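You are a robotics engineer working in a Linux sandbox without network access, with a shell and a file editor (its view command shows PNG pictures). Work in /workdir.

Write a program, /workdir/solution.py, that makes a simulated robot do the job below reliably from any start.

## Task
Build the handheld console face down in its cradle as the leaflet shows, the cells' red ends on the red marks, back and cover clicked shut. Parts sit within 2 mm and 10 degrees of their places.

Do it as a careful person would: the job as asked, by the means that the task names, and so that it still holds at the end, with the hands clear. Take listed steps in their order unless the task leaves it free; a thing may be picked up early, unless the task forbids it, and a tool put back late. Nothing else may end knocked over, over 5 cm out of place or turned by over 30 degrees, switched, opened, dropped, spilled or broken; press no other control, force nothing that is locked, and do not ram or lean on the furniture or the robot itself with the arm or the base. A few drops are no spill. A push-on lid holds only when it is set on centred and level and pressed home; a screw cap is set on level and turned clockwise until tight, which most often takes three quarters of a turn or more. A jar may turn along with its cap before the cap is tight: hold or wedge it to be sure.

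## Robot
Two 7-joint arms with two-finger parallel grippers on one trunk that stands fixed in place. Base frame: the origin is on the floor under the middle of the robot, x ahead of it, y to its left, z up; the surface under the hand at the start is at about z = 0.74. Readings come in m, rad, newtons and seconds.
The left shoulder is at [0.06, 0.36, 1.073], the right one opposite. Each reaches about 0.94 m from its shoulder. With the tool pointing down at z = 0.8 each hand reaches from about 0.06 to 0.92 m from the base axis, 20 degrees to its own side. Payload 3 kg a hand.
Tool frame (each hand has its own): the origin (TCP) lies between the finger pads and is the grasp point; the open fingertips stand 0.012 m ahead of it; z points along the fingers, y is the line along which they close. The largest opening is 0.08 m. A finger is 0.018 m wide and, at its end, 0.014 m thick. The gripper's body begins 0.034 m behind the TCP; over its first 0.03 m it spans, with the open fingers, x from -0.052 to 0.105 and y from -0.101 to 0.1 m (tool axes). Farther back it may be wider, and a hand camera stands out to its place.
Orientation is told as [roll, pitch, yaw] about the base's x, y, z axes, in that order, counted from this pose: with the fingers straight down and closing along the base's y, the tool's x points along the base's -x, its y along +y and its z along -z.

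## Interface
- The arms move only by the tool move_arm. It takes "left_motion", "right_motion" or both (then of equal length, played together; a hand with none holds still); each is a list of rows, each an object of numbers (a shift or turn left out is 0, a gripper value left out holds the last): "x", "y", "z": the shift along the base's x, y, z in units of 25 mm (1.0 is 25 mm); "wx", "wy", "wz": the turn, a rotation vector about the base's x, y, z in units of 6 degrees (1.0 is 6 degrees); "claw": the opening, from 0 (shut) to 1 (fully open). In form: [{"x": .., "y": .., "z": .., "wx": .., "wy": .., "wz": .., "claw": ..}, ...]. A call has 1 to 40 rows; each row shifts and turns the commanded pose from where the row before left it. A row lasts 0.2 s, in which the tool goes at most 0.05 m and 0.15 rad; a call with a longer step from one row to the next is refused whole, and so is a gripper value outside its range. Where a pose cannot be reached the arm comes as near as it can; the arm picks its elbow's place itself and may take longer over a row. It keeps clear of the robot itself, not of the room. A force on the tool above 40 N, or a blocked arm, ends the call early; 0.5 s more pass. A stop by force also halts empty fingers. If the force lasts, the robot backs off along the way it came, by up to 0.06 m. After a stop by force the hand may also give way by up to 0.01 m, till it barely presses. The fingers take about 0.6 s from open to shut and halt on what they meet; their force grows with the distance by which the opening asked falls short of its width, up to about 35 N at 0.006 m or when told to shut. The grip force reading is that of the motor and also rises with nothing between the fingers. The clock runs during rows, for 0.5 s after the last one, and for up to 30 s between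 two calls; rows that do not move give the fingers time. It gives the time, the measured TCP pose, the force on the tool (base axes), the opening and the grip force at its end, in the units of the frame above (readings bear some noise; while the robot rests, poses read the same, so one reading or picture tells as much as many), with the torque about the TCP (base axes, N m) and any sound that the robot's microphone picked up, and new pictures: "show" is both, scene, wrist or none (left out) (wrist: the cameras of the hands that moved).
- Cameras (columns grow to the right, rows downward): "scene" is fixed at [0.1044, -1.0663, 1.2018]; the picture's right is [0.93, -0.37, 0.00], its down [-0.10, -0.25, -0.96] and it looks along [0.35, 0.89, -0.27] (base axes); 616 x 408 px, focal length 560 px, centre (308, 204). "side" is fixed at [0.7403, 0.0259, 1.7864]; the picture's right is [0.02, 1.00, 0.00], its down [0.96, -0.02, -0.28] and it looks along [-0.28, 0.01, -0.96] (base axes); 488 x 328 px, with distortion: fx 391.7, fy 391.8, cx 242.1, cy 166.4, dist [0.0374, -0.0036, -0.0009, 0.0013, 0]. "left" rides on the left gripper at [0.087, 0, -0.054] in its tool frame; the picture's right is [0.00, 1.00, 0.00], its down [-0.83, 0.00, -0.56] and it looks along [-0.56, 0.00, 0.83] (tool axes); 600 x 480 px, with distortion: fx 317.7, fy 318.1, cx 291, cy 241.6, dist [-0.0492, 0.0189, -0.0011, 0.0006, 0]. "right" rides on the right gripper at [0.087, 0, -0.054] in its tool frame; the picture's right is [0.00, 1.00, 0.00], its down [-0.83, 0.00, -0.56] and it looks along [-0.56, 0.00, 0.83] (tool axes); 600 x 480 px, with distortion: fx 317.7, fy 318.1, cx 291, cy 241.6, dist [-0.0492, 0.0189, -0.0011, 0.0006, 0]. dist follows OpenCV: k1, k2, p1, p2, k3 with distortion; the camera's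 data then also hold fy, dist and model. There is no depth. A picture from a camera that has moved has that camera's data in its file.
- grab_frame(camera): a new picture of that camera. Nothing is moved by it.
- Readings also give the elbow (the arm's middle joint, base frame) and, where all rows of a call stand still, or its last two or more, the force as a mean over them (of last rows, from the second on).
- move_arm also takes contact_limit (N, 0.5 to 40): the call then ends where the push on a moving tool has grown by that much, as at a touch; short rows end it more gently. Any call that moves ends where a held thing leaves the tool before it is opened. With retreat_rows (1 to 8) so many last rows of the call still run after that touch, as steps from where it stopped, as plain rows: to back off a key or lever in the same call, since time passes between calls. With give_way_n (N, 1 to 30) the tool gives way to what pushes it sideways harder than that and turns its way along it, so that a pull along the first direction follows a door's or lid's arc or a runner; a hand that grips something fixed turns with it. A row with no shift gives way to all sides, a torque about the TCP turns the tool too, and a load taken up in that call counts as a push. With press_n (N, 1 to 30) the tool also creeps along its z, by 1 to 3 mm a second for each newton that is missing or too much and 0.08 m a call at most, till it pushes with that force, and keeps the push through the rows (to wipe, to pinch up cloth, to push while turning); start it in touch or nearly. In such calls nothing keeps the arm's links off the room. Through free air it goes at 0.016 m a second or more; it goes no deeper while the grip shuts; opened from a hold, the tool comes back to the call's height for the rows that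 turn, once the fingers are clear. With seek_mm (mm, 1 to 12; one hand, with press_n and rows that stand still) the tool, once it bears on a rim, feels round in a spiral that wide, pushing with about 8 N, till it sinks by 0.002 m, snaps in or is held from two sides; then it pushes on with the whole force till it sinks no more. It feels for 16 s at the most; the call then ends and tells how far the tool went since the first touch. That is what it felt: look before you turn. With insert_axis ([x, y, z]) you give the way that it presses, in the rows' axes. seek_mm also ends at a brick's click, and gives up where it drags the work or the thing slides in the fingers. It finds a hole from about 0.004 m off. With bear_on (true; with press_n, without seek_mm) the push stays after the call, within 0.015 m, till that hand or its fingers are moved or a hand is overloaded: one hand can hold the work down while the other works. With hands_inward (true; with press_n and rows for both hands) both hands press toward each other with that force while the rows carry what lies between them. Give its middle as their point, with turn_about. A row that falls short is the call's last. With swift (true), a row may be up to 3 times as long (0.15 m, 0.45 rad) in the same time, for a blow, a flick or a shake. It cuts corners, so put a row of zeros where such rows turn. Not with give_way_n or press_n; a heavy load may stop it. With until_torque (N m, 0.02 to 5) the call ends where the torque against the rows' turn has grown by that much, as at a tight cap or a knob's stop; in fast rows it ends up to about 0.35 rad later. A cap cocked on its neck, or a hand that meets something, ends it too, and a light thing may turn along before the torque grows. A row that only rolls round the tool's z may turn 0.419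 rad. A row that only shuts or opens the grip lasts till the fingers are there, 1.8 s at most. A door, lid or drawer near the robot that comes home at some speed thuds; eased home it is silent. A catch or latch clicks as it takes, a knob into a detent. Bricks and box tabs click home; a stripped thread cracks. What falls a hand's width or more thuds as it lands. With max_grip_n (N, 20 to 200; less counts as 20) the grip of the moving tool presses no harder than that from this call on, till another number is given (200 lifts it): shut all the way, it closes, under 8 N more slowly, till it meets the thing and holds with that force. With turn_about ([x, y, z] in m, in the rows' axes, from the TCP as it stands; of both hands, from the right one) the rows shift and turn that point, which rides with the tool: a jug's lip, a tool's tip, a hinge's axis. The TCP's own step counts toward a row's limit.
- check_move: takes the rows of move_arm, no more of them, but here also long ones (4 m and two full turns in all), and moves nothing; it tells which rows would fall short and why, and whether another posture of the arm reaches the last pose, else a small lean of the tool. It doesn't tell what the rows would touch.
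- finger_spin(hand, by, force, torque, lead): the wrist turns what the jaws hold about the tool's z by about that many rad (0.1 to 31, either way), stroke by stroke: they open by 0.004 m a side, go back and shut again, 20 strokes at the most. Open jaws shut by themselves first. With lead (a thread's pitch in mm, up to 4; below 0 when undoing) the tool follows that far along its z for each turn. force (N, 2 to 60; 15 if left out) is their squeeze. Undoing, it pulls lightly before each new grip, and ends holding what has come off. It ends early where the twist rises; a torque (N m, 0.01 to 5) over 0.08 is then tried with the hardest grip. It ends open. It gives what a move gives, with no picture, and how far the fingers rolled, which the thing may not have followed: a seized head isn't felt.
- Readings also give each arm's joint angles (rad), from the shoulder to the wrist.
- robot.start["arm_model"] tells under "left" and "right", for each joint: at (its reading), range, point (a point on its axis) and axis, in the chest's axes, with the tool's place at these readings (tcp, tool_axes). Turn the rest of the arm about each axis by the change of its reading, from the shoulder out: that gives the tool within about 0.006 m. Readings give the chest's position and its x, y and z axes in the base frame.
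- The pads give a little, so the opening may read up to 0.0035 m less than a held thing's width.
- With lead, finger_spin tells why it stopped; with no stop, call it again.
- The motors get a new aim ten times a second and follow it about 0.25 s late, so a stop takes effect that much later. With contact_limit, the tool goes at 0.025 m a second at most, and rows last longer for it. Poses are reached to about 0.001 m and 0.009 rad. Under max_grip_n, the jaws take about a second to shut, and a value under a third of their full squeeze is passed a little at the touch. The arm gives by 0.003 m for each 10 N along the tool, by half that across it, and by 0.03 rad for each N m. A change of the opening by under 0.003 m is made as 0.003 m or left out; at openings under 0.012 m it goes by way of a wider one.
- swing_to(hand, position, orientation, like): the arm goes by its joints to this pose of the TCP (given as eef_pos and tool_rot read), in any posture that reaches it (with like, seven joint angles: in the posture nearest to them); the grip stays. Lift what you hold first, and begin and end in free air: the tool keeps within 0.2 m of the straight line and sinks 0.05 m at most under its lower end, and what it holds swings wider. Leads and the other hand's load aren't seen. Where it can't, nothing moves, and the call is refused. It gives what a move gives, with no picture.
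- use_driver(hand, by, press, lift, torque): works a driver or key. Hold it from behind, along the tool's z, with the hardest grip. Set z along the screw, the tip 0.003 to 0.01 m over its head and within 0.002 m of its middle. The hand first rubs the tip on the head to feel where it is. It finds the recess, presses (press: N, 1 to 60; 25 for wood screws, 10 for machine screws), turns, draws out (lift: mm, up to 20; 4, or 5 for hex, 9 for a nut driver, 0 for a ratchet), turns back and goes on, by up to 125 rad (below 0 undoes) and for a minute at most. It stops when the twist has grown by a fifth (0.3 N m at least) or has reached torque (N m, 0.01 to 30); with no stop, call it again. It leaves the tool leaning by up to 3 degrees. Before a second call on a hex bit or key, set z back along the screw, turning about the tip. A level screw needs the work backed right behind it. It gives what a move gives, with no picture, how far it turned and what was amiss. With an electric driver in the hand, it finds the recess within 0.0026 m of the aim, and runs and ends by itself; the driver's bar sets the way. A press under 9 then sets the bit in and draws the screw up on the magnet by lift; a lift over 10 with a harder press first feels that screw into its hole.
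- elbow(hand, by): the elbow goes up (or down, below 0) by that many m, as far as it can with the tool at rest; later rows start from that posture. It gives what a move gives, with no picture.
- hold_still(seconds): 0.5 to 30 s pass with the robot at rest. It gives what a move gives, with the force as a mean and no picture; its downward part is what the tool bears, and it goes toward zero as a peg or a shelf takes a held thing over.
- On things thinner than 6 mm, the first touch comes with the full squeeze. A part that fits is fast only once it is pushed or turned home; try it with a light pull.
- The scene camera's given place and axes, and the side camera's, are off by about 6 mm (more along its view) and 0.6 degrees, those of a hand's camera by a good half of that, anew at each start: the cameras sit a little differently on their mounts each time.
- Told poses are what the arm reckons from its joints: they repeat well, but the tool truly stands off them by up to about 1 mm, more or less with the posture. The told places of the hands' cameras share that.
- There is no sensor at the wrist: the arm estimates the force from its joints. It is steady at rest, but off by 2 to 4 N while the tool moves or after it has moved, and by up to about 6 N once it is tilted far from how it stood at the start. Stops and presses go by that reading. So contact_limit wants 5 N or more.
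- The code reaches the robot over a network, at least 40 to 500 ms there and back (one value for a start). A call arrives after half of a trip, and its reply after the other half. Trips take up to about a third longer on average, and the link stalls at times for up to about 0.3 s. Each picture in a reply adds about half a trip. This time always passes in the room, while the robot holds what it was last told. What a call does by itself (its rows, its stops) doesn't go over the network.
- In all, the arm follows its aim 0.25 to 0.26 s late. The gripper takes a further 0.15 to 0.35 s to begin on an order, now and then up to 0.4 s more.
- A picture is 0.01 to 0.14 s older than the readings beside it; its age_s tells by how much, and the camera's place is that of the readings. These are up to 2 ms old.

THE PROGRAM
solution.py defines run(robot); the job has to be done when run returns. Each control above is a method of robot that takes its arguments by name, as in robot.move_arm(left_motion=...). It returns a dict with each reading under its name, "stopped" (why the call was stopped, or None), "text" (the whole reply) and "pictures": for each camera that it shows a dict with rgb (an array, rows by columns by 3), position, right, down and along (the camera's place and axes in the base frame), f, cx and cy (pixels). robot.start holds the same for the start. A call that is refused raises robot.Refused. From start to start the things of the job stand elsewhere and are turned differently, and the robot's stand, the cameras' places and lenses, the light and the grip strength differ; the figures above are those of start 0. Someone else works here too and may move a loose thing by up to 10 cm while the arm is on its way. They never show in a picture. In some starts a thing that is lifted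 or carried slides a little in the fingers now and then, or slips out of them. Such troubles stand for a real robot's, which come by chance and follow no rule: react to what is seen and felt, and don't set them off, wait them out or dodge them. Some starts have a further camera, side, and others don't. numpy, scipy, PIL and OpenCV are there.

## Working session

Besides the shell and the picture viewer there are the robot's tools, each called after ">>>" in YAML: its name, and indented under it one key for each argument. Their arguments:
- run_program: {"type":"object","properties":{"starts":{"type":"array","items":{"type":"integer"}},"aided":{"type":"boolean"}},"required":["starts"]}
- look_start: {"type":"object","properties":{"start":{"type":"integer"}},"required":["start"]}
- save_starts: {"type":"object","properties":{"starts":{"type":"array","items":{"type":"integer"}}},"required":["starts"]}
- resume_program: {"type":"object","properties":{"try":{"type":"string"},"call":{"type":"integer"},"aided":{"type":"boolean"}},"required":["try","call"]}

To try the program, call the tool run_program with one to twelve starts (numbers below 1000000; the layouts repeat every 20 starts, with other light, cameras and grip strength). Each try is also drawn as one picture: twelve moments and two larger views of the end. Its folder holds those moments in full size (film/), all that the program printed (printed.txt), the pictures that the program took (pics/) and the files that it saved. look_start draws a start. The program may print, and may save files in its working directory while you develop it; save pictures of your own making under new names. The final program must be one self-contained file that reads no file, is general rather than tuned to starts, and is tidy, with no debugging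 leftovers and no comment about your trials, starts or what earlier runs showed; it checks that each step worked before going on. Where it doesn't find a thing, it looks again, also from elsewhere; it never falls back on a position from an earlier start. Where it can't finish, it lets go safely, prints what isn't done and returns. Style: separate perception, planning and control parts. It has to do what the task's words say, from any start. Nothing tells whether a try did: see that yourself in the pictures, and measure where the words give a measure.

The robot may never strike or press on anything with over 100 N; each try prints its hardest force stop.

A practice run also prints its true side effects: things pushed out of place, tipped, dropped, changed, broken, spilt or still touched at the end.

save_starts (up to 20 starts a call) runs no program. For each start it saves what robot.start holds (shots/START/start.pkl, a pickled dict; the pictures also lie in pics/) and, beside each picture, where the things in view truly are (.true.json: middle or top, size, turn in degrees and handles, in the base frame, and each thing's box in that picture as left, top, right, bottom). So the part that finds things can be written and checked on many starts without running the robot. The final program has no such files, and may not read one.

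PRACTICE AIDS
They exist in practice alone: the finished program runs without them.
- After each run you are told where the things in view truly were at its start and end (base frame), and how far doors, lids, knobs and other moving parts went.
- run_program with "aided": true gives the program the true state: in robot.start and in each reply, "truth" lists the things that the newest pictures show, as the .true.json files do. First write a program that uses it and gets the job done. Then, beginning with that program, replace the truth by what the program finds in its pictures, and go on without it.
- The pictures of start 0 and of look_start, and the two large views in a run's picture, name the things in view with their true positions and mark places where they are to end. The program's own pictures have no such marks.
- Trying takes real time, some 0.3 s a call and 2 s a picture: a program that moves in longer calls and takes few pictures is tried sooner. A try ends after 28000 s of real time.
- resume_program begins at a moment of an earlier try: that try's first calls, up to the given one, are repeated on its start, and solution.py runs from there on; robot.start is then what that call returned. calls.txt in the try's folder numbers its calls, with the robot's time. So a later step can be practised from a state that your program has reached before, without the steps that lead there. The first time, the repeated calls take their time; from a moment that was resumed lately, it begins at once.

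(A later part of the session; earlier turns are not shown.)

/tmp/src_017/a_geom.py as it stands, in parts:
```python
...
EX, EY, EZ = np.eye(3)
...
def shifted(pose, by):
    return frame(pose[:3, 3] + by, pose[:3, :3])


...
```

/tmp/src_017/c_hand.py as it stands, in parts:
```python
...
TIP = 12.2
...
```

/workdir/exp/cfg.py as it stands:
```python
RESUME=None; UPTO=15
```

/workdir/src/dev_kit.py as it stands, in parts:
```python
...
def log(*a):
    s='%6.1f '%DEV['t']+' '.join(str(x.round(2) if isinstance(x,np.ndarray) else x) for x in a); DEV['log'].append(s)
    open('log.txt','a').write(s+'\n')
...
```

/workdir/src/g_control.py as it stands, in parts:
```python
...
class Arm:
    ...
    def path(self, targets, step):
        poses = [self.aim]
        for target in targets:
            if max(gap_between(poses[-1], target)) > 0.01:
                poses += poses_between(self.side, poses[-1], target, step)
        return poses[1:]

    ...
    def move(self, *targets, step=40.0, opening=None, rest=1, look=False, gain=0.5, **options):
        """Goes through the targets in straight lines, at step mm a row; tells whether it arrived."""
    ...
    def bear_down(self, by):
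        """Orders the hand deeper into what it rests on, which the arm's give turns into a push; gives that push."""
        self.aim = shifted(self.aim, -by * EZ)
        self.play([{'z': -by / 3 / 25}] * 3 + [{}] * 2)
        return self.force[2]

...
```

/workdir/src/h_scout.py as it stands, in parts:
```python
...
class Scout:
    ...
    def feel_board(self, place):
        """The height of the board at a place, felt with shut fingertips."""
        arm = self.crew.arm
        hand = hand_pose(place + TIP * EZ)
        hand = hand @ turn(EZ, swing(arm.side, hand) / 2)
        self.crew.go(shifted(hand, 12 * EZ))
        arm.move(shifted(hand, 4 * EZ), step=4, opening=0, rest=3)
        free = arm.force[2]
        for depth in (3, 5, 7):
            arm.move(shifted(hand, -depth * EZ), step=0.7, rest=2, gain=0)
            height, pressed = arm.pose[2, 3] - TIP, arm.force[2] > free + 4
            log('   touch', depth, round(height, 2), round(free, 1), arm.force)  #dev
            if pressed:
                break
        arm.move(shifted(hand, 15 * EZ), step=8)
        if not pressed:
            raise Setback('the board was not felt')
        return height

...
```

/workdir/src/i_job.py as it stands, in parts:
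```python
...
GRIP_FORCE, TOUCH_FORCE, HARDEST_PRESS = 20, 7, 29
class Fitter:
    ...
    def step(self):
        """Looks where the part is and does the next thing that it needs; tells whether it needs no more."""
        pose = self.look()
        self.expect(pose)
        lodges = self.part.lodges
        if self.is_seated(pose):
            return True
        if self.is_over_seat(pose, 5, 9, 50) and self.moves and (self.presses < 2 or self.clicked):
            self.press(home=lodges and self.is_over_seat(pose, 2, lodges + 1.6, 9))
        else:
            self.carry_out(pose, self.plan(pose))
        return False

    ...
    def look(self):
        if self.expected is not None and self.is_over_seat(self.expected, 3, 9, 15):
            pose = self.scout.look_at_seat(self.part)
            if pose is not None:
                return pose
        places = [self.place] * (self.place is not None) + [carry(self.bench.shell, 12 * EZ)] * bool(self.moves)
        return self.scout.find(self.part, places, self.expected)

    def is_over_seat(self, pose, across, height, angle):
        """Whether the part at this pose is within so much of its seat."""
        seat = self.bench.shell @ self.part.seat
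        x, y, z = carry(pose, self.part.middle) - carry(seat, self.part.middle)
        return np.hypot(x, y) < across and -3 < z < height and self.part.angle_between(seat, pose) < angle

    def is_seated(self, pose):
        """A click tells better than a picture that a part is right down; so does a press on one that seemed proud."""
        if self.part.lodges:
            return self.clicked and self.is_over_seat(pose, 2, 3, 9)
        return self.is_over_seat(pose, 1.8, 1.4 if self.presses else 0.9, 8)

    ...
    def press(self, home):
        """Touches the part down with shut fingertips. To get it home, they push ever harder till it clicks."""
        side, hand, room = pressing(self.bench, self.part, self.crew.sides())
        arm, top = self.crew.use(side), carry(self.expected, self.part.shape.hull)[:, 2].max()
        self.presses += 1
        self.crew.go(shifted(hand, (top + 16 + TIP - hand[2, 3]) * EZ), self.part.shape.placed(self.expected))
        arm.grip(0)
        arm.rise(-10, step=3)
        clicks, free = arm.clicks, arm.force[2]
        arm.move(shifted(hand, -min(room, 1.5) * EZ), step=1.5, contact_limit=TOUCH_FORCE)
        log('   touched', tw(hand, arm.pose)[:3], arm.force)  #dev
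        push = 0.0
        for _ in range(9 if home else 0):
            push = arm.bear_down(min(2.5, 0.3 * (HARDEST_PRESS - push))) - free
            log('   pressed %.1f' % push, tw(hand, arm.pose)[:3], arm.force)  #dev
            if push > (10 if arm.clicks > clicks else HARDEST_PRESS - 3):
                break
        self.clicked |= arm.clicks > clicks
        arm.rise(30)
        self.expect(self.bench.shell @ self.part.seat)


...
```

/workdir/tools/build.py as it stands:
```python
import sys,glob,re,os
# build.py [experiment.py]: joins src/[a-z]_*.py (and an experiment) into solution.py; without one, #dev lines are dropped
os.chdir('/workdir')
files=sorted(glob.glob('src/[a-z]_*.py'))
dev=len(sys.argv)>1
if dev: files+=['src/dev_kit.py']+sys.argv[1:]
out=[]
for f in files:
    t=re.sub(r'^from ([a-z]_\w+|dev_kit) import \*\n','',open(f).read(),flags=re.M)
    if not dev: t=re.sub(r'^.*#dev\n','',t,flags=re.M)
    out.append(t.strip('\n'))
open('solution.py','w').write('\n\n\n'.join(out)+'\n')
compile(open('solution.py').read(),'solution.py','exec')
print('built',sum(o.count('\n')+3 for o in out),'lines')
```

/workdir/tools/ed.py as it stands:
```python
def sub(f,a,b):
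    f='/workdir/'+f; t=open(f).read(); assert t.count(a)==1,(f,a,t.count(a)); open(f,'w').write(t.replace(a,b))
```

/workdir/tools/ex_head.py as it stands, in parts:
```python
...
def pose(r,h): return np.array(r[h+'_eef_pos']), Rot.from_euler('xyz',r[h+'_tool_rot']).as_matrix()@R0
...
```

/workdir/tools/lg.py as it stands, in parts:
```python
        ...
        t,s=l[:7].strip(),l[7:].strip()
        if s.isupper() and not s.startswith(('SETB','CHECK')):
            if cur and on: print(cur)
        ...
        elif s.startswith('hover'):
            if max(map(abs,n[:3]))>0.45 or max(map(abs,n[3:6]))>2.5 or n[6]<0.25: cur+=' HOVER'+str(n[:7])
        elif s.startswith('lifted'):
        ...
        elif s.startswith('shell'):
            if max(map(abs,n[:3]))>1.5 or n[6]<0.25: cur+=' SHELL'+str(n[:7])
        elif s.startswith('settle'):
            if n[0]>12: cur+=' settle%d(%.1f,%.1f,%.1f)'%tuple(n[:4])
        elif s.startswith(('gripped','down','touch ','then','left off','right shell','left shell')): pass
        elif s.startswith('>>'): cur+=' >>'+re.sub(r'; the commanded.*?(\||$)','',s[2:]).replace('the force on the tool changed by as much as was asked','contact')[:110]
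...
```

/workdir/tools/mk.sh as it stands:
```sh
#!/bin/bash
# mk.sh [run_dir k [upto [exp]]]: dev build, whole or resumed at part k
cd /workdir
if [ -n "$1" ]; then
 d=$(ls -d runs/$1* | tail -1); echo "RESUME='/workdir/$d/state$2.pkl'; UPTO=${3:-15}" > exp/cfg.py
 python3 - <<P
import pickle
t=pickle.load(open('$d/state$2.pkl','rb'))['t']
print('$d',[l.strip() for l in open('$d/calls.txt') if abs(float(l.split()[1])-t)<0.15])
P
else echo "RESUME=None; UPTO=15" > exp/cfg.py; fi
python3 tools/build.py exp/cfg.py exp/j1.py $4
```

View /workdir/view/kv.png

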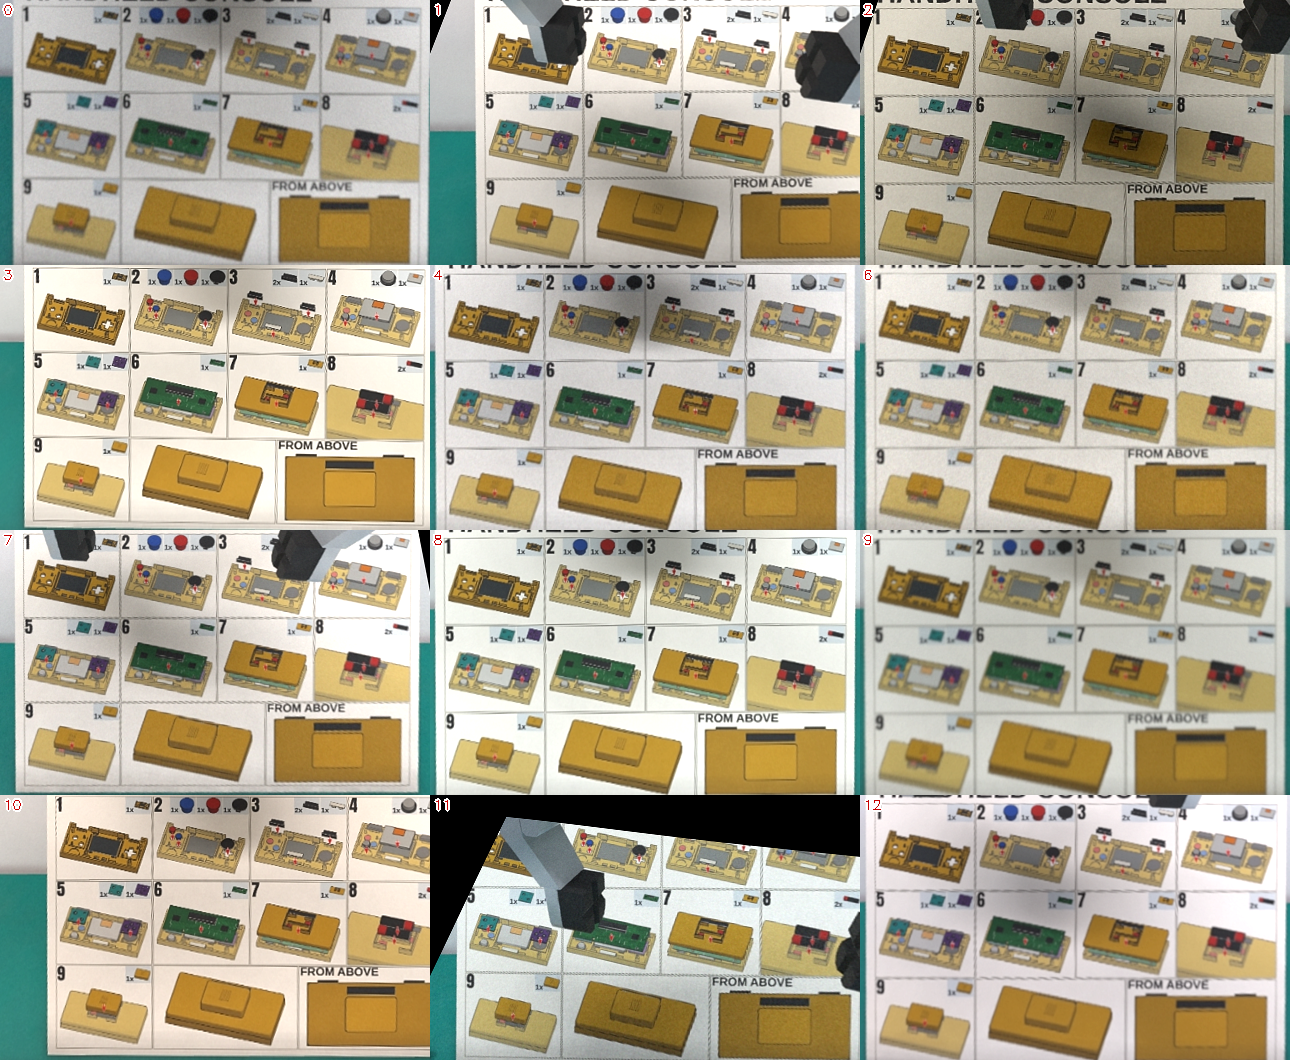

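```bash
cd /workdir && tools/mk.sh && python3 -m pyflakes solution.py 2>/dev/null | head
```

```text
built 2011 lines
```

>>> run_program:
  starts: [9,2]
  aided: true

```text
start 9: the program ran to its end; ended at 1238 s after 519 calls; force stops 0; side effects: none; picture: runs/023_start9/film.png
truly, at the start (base frame, m): cross key middle [0.407, 0.037, 0.759], turned 176.0 degrees; round key middle [0.451, -0.032, 0.759], turned -23.0 degrees; round key middle [0.405, 0.202, 0.759], turned -35.0 degrees; start key strip middle [0.517, -0.158, 0.759], turned -104.0 degrees; shoulder key middle [0.395, -0.245, 0.754], turned 168.0 degrees; shoulder key middle [0.465, 0.047, 0.759], turned -137.0 degrees; rubber pad middle [0.572, -0.089, 0.764], turned -90.0 degrees; rubber pad middle [0.572, -0.189, 0.764], turned -90.0 degrees; screen module middle [0.657, -0.099, 0.764], turned -90.0 degrees; loudspeaker middle [0.69, -0.236, 0.758], turned 96.0 degrees; circuit board middle [0.542, 0.321, 0.767], turned -90.0 degrees; back shell middle [0.647, 0.321, 0.765], turned -90.0 degrees; penlight cell middle [0.446, 0.266, 0.766], turned -90.0 degrees; penlight cell middle [0.446, 0.176, 0.766], turned -90.0 degrees; cell cover middle [0.45, 0.348, 0.763], turned 136.0 degrees; phono plug middle [0.548, -0.385, 0.746], turned -90.0 degrees
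truly, at the end (base frame, m): cross key middle [0.592, 0.036, 0.763], turned 179.0 degrees; round key middle [0.586, 0.136, 0.763], turned -55.0 degrees; start key strip middle [0.561, 0.091, 0.763], turned -90.0 degrees; shoulder key middle [0.626, 0.036, 0.768], turned -91.0 degrees; shoulder key middle [0.626, 0.144, 0.768], turned -90.0 degrees; rubber pad middle [0.591, 0.036, 0.77], turned -89.0 degrees; rubber pad middle [0.592, 0.144, 0.77], turned -89.0 degrees; screen module middle [0.596, 0.09, 0.766], turned -90.0 degrees; loudspeaker middle [0.564, 0.145, 0.767], turned 136.0 degrees; circuit board middle [0.588, 0.09, 0.778], turned -91.0 degrees; back shell middle [0.588, 0.091, 0.786], turned -90.0 degrees; penlight cell middle [0.579, 0.091, 0.793], turned 90.0 degrees; penlight cell middle [0.596, 0.09, 0.793], turned -90.0 degrees; cell cover middle [0.588, 0.091, 0.795], turned 90.0 degrees; patch lead middle [0.455, -0.475, 0.743]; patch lead middle [0.455, 0.583, 0.743]
The console is built.
15 parts, t 1238.2 setbacks 2

start 2: the program ran to its end; ended at 1310 s after 537 calls; force stops 0; side effects: none; picture: runs/023_start2/film.png
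truly, at the start (base frame, m): cross key middle [0.676, -0.242, 0.745], turned -102.0 degrees; round key middle [0.54, -0.051, 0.745], turned -125.0 degrees; round key middle [0.582, 0.177, 0.759], turned 89.0 degrees; start key strip middle [0.56, -0.185, 0.759], turned -1.0 degrees; shoulder key middle [0.647, 0.107, 0.759], turned -154.0 degrees; shoulder key middle [0.639, -0.188, 0.759], turned -50.0 degrees; rubber pad middle [0.722, -0.039, 0.764], turned -90.0 degrees; rubber pad middle [0.722, -0.139, 0.764], turned -90.0 degrees; screen module middle [0.807, -0.049, 0.764], turned -90.0 degrees; loudspeaker middle [0.859, -0.094, 0.758], turned -139.0 degrees; circuit board middle [0.692, 0.371, 0.767], turned -90.0 degrees; back shell middle [0.825, 0.454, 0.765], turned 81.0 degrees; penlight cell middle [0.596, 0.316, 0.766], turned -90.0 degrees; penlight cell middle [0.596, 0.226, 0.766], turned -90.0 degrees; cell cover middle [0.561, 0.424, 0.763], turned 63.0 degrees; handheld project board middle [0.707, 0.141, 0.754], turned -90.0 degrees
truly, at the end (base frame, m): cross key middle [0.742, 0.087, 0.763], turned -90.0 degrees; start key strip middle [0.711, 0.141, 0.763], turned 91.0 degrees; shoulder key middle [0.776, 0.195, 0.768], turned -90.0 degrees; shoulder key middle [0.776, 0.088, 0.768], turned -90.0 degrees; rubber pad middle [0.742, 0.087, 0.77], turned -89.0 degrees; rubber pad middle [0.742, 0.195, 0.77], turned -88.0 degrees; screen module middle [0.746, 0.142, 0.766], turned -90.0 degrees; loudspeaker middle [0.713, 0.196, 0.767], turned -4.0 degrees; circuit board middle [0.738, 0.141, 0.778], turned -90.0 degrees; back shell middle [0.738, 0.141, 0.786], turned -90.0 degrees; penlight cell middle [0.729, 0.141, 0.795],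 turned 90.0 degrees; penlight cell middle [0.747, 0.141, 0.793], turned -90.0 degrees; cell cover middle [0.738, 0.141, 0.795], turned 90.0 degrees; patch lead middle [0.605, -0.425, 0.743]; patch lead middle [0.605, 0.633, 0.743]; patch lead middle [0.605, -0.356, 0.743]
The console is built.
15 parts, t 1310.2 setbacks 0
```

```bash
cd /workdir; sed -i "s/elif s.startswith(('gripped','down','touch ','then','left off','right shell','left shell')): pass/elif s.startswith('pressed'): cur+=' p%.0f@%.1f'%(n[0],n[3])\n        elif s.startswith('touched'): cur+=' T@%.1f'%n[2]\n        elif s.startswith(('gripped','down','touch ','then','left off','right shell','left shell','UNWIND','to ')): pass/; s/if s.isupper() and not s.startswith(('SETB','CHECK'))/if s.isupper() and not s.startswith(('SETB','CHECK','UNW'))/; s/if max(map(abs,n\[:3\]))>1.5 or n\[6\]<0.25: cur+=' SHELL'/if max(map(abs,n[:3]))>1.5 or abs(n[5])>1 or n[6]<0.3: cur+=' SHELL'/; s/>0.45 or max(map(abs,n\[3:6\]))>2.5 or n\[6\]<0.25: cur+=' HOVER'/>0.55 or max(map(abs,n[3:6]))>2.5 or n[6]<0.2: cur+=' HOVER'/" tools/lg.py; python3 tools/lg.py 023 | cut -c1-330
```

```text
== 023_start2
 [SHORT left [636.1  21.2 765.6] [ 0.01 -0.26  4.5   0.    0.   -0.09] 38 [0.305, 0.829, 0.244, 1.688, -0.295, 0.661, 0.049]] [SHORT left [635.7  21.7 776.8] [-0.39  0.24 -4.3  -0.09  0.07 -0.09] 38 [0.3, 0.805, 0.251, 1.7, -0.288, 0.672, 0.045]]
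141.2 BLUE KEY: SEATL 0>0 d8.1 LIFT[0.01, -0.04, -1.36, -0.07, -0.23, 0.0, 0.6] CHECK(-0.3,0.1,-0.2|-1,0,0|0.77)
189.7 RED KEY: SEATL 0>0 d9.0 CHECK(0.4,0.4,-0.1|-1,0,0|0.70)
243.5 CROSS KEY: restR 0>0 d0.0 SEATL 0>0 d9.0 CHECK(-0.1,-0.0,-0.1|-0,0,-0|0.64)
360.9 LEFT SHOU: SEATL 0>0 d4.0 CHECK(0.4,-0.1,0.1|-0,-0,0|0.52)
412.1 RIGHT SHO: SEATL 5>5 d0.2 CHECK(0.2,0.1,-0.0|-0,-0,0|0.50)
464.8 START KEY: SEATL 0>0 d9.5 CHECK(-0.1,0.1,0.1|0,1,1|0.75)
513.9 LOUDSPEAK: restR 24>24 d0.0 SEATL 0>0 d5.7 LIFT[0.0, 0.01, -1.47, -0.07, 0.3, -0.0, 0.64] CHECK(0.2,0.1,0.2|-1,0,0|0.60)
633.3 SCREEN: restR 6>6 d0.0 SEATL 0>0 d3.1 CHECK(0.0,0.3,0.3|0,-0,0|0.73)
747.5 TEAL PAD: restR 0>0 d0.6 SEATL 0>0 d6.0 settle13(0.1,0.0,0.7) CHECK(-0.1,0.1,0.3|-0,-0,2|0.63)
858.9 PURPLE PA: SEATL 0>0 d6.8 CHECK(-0.1,-0.1,0.2|-0,0,1|0.58)
909.0 CIRCUIT B: SEATL 0>0 d0.0 CHECK(-0.1,-0.0,0.2|-0,-0,0|0.68)
959.5 BACK SHEL: SEATL 0>0 d0.0 CHECK(0.3,0.0,1.0|0,-0,0|0.56) T@1.6 p10@1.5 p14@1.4 p17@1.3 >> heard: snap p19@0.4 CHECK(0.4,0.0,-1.6|0,0,0|0.57)
1057.3 NEAR CELL: SEATL 0>0 d5.6 CHECK(0.0,0.3,7.3|0,-1,-0|0.47) >> heard: snap T@2.2 CHECK(-0.3,0.1,2.2|-0,-1,-0|0.50)
1144.2 FAR CELL: SEATL 0>0 d5.6 CHECK(-0.2,0.4,7.0|0,0,0|0.51) >> stopped in row 9 (left hand): contact T@5.9 p5@5.8 p6@5.0 >> heard: snap p6@2.1 p9@0.8 p13@0.8 CHECK(0.1,0.2,0.7|0,0,0|0.49)
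1224.5 COVER: SEATL 0>0 d0.0 CHECK(0.3,-0.0,1.5|0,0,0|0.41) T@1.7 p11@1.6 p14@1.5 >> heard: snap p17@0.4 CHECK(0.0,-0.1,0.7|0,1,0|0.42)
== 023_start9
 [SHORT left [ 446.9 -119.2  767.1] [ 0.74 -0.5   4.1   0.08 -0.09 -0.02] 48 [0.483, 0.747, 0.403, 1.908, -0.504, 0.59, 0.379]]
133.7 BLUE KEY: SEATR 0>0 d8.1 CHECK(0.3,-0.4,-0.2|-4,-1,-0|0.74)
181.9 RED KEY: SEATR 0>0 d9.0 LIFT[0.0, -0.07, -1.33, -0.14, -0.07, -0.0, 0.56] CHECK(0.1,0.8,-0.2|2,0,-0|0.71)
234.3 CROSS KEY: SEATR 0>0 d9.0 CHECK(0.3,-0.3,-0.2|0,0,0|0.72)
284.2 LEFT SHOU: SEATR 0>0 d4.0 CHECK(0.3,-0.0,-0.0|0,-1,-0|0.47)
333.8 RIGHT SHO: seen(-187,-336,-10 t55 s0.48 w0.9) restR 38>18 d0.0 [SHORT right [ 343.8 -225.8  822.2] [14.31 19.98 46.93 -3.02  3.46 -7.75] 109 [-0.265, 0.005, 0.689, 2.857, -2.869, 0.318, 0.316]] REF[-0.37, -0.26, 0.0, -0.0, 0.0, 0.01, 0.29] SEATR 0>0 d0.0 CHECK(0.3,-0.2,-0.0|-0,-1,-0|0.47)
434.6 START KEY: SEATR 0>0 d9.5 CHECK(0.2,-0.1,0.2|-0,-1,1|0.74)
485.3 LOUDSPEAK: SEATR 0>0 d5.7 CHECK(0.1,-0.1,0.3|2,-1,-1|0.66)
543.6 SCREEN: SEATR 0>0 d3.1 CHECK(0.3,-0.1,0.2|-0,-0,-0|0.71)
602.5 TEAL PAD: SEATR 0>0 d6.0 CHECK(-0.1,0.1,0.2|0,-0,2|0.62)
658.6 PURPLE PA: SEATR 0>0 d6.8 CHECK(0.1,-0.2,0.2|0,-0,2|0.58)
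712.9 CIRCUIT B: SEATL 0>0 d0.0 >> stopped in row 13 (left hand): contact [SETBACK the fingers met something on their way down] SEATL 0>0 d0.0 CHECK(0.3,0.1,1.0|-0,0,-0|0.57) >> stopped in row 7 (left hand): contact T@0.2 CHECK(0.2,0.4,0.6|-0,0,-0|0.51)
827.2 BACK SHEL: SEATL 0>0 d0.0 HOVER[4.0, -0.03, 3.54, -0.11, 0.62, -0.15, 0.18] >> stopped in row 9 (left hand): contact [SETBACK the part has slid in the fingers] SEATL 0>0 d0.0 SHELL[0.41, -1.63, 0.05, 0.01, -0.01, -0.15, 0.39] CHECK(0.1,0.9,0.4|0,0,-0|0.43) >> stopped in row 9 (left hand): contact T@1.1 p4@1.1 p11@0.9 p15@0
955.0 NEAR CELL: rescL 6>6 d0.0 tight SEATL 0>0 d5.6 HOVER[-0.2, 0.13, 0.71, -0.16, 0.83, -0.37, 0.43] CHECK(-0.1,0.1,6.5|0,-0,0|0.43) >> heard: snap T@1.4 p9@0.6 p14@0.6 CHECK(-0.2,0.0,0.1|1,-0,0|0.35)
1078.3 FAR CELL: SEATL 0>0 d5.6 CHECK(0.1,0.2,6.3|2,0,0|0.37) >> heard: snap T@1.0 p6@0.2 p12@0.1 CHECK(0.1,0.1,0.3|1,0,-0|0.36)
1152.1 COVER: SEATL 0>0 d0.0 CHECK(0.1,0.2,1.1|-0,4,0|0.34) >> stopped in row 5 (left hand): contact T@1.6 p4@1.5 p11@1.3 p16@1.1 >> heard: snap p18@0.3 CHECK(0.2,-0.3,0.1|0,2,-0|0.32)
```

```bash
cd /workdir && cat > /tmp/e6.py <<'E'
import sys; sys.path.insert(0,'/workdir/tools')
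from ed import sub
J='src/i_job.py'
sub(J,"self.is_over_seat(pose, 2, lodges + 1.6, 9))","self.is_over_seat(pose, 2, 1.2 * lodges + 1.6, 9))")
sub(J,"self.is_over_seat(pose, 5, 9, 50) and","self.is_over_seat(pose, 5, 10, 50) and")
sub(J,"self.is_over_seat(self.expected, 3, 9, 15)","self.is_over_seat(self.expected, 3, 10, 15)")
sub(J,"return self.clicked and self.is_over_seat(pose, 2, 3, 9)","return self.clicked and self.is_over_seat(pose, 2, 1.4 if self.presses < 2 else 3, 9)")
sub(J,"for _ in range(9 if home else 0):","for _ in range(9 if home or arm.clicks > clicks else 0):")
sub(J,"push > (10 if arm.clicks > clicks else HARDEST_PRESS - 3)","push > (12 if self.clicked or arm.clicks > clicks else HARDEST_PRESS - 3)")
sub('src/h_scout.py','''        free = arm.force[2]
        for depth in (3, 5, 7):
            arm.move(shifted(hand, -depth * EZ), step=0.7, rest=2, gain=0)
            height, pressed = arm.pose[2, 3] - TIP, arm.force[2] > free + 4
            log('   touch', depth, round(height, 2), round(free, 1), arm.force)  #dev
            if pressed:
                break
''','''        free = arm.force[2]
        arm.move(shifted(hand, -1 * EZ), step=0.7, gain=0)
        pressed = any(arm.bear_down(2) > free + 4 for _ in range(3))
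        height = arm.pose[2, 3] - TIP
        log('   touch', round(height, 2), round(free, 1), arm.force)  #dev
''')
E
python3 /tmp/e6.py; tools/mk.sh
```

```text
built 2009 lines
```

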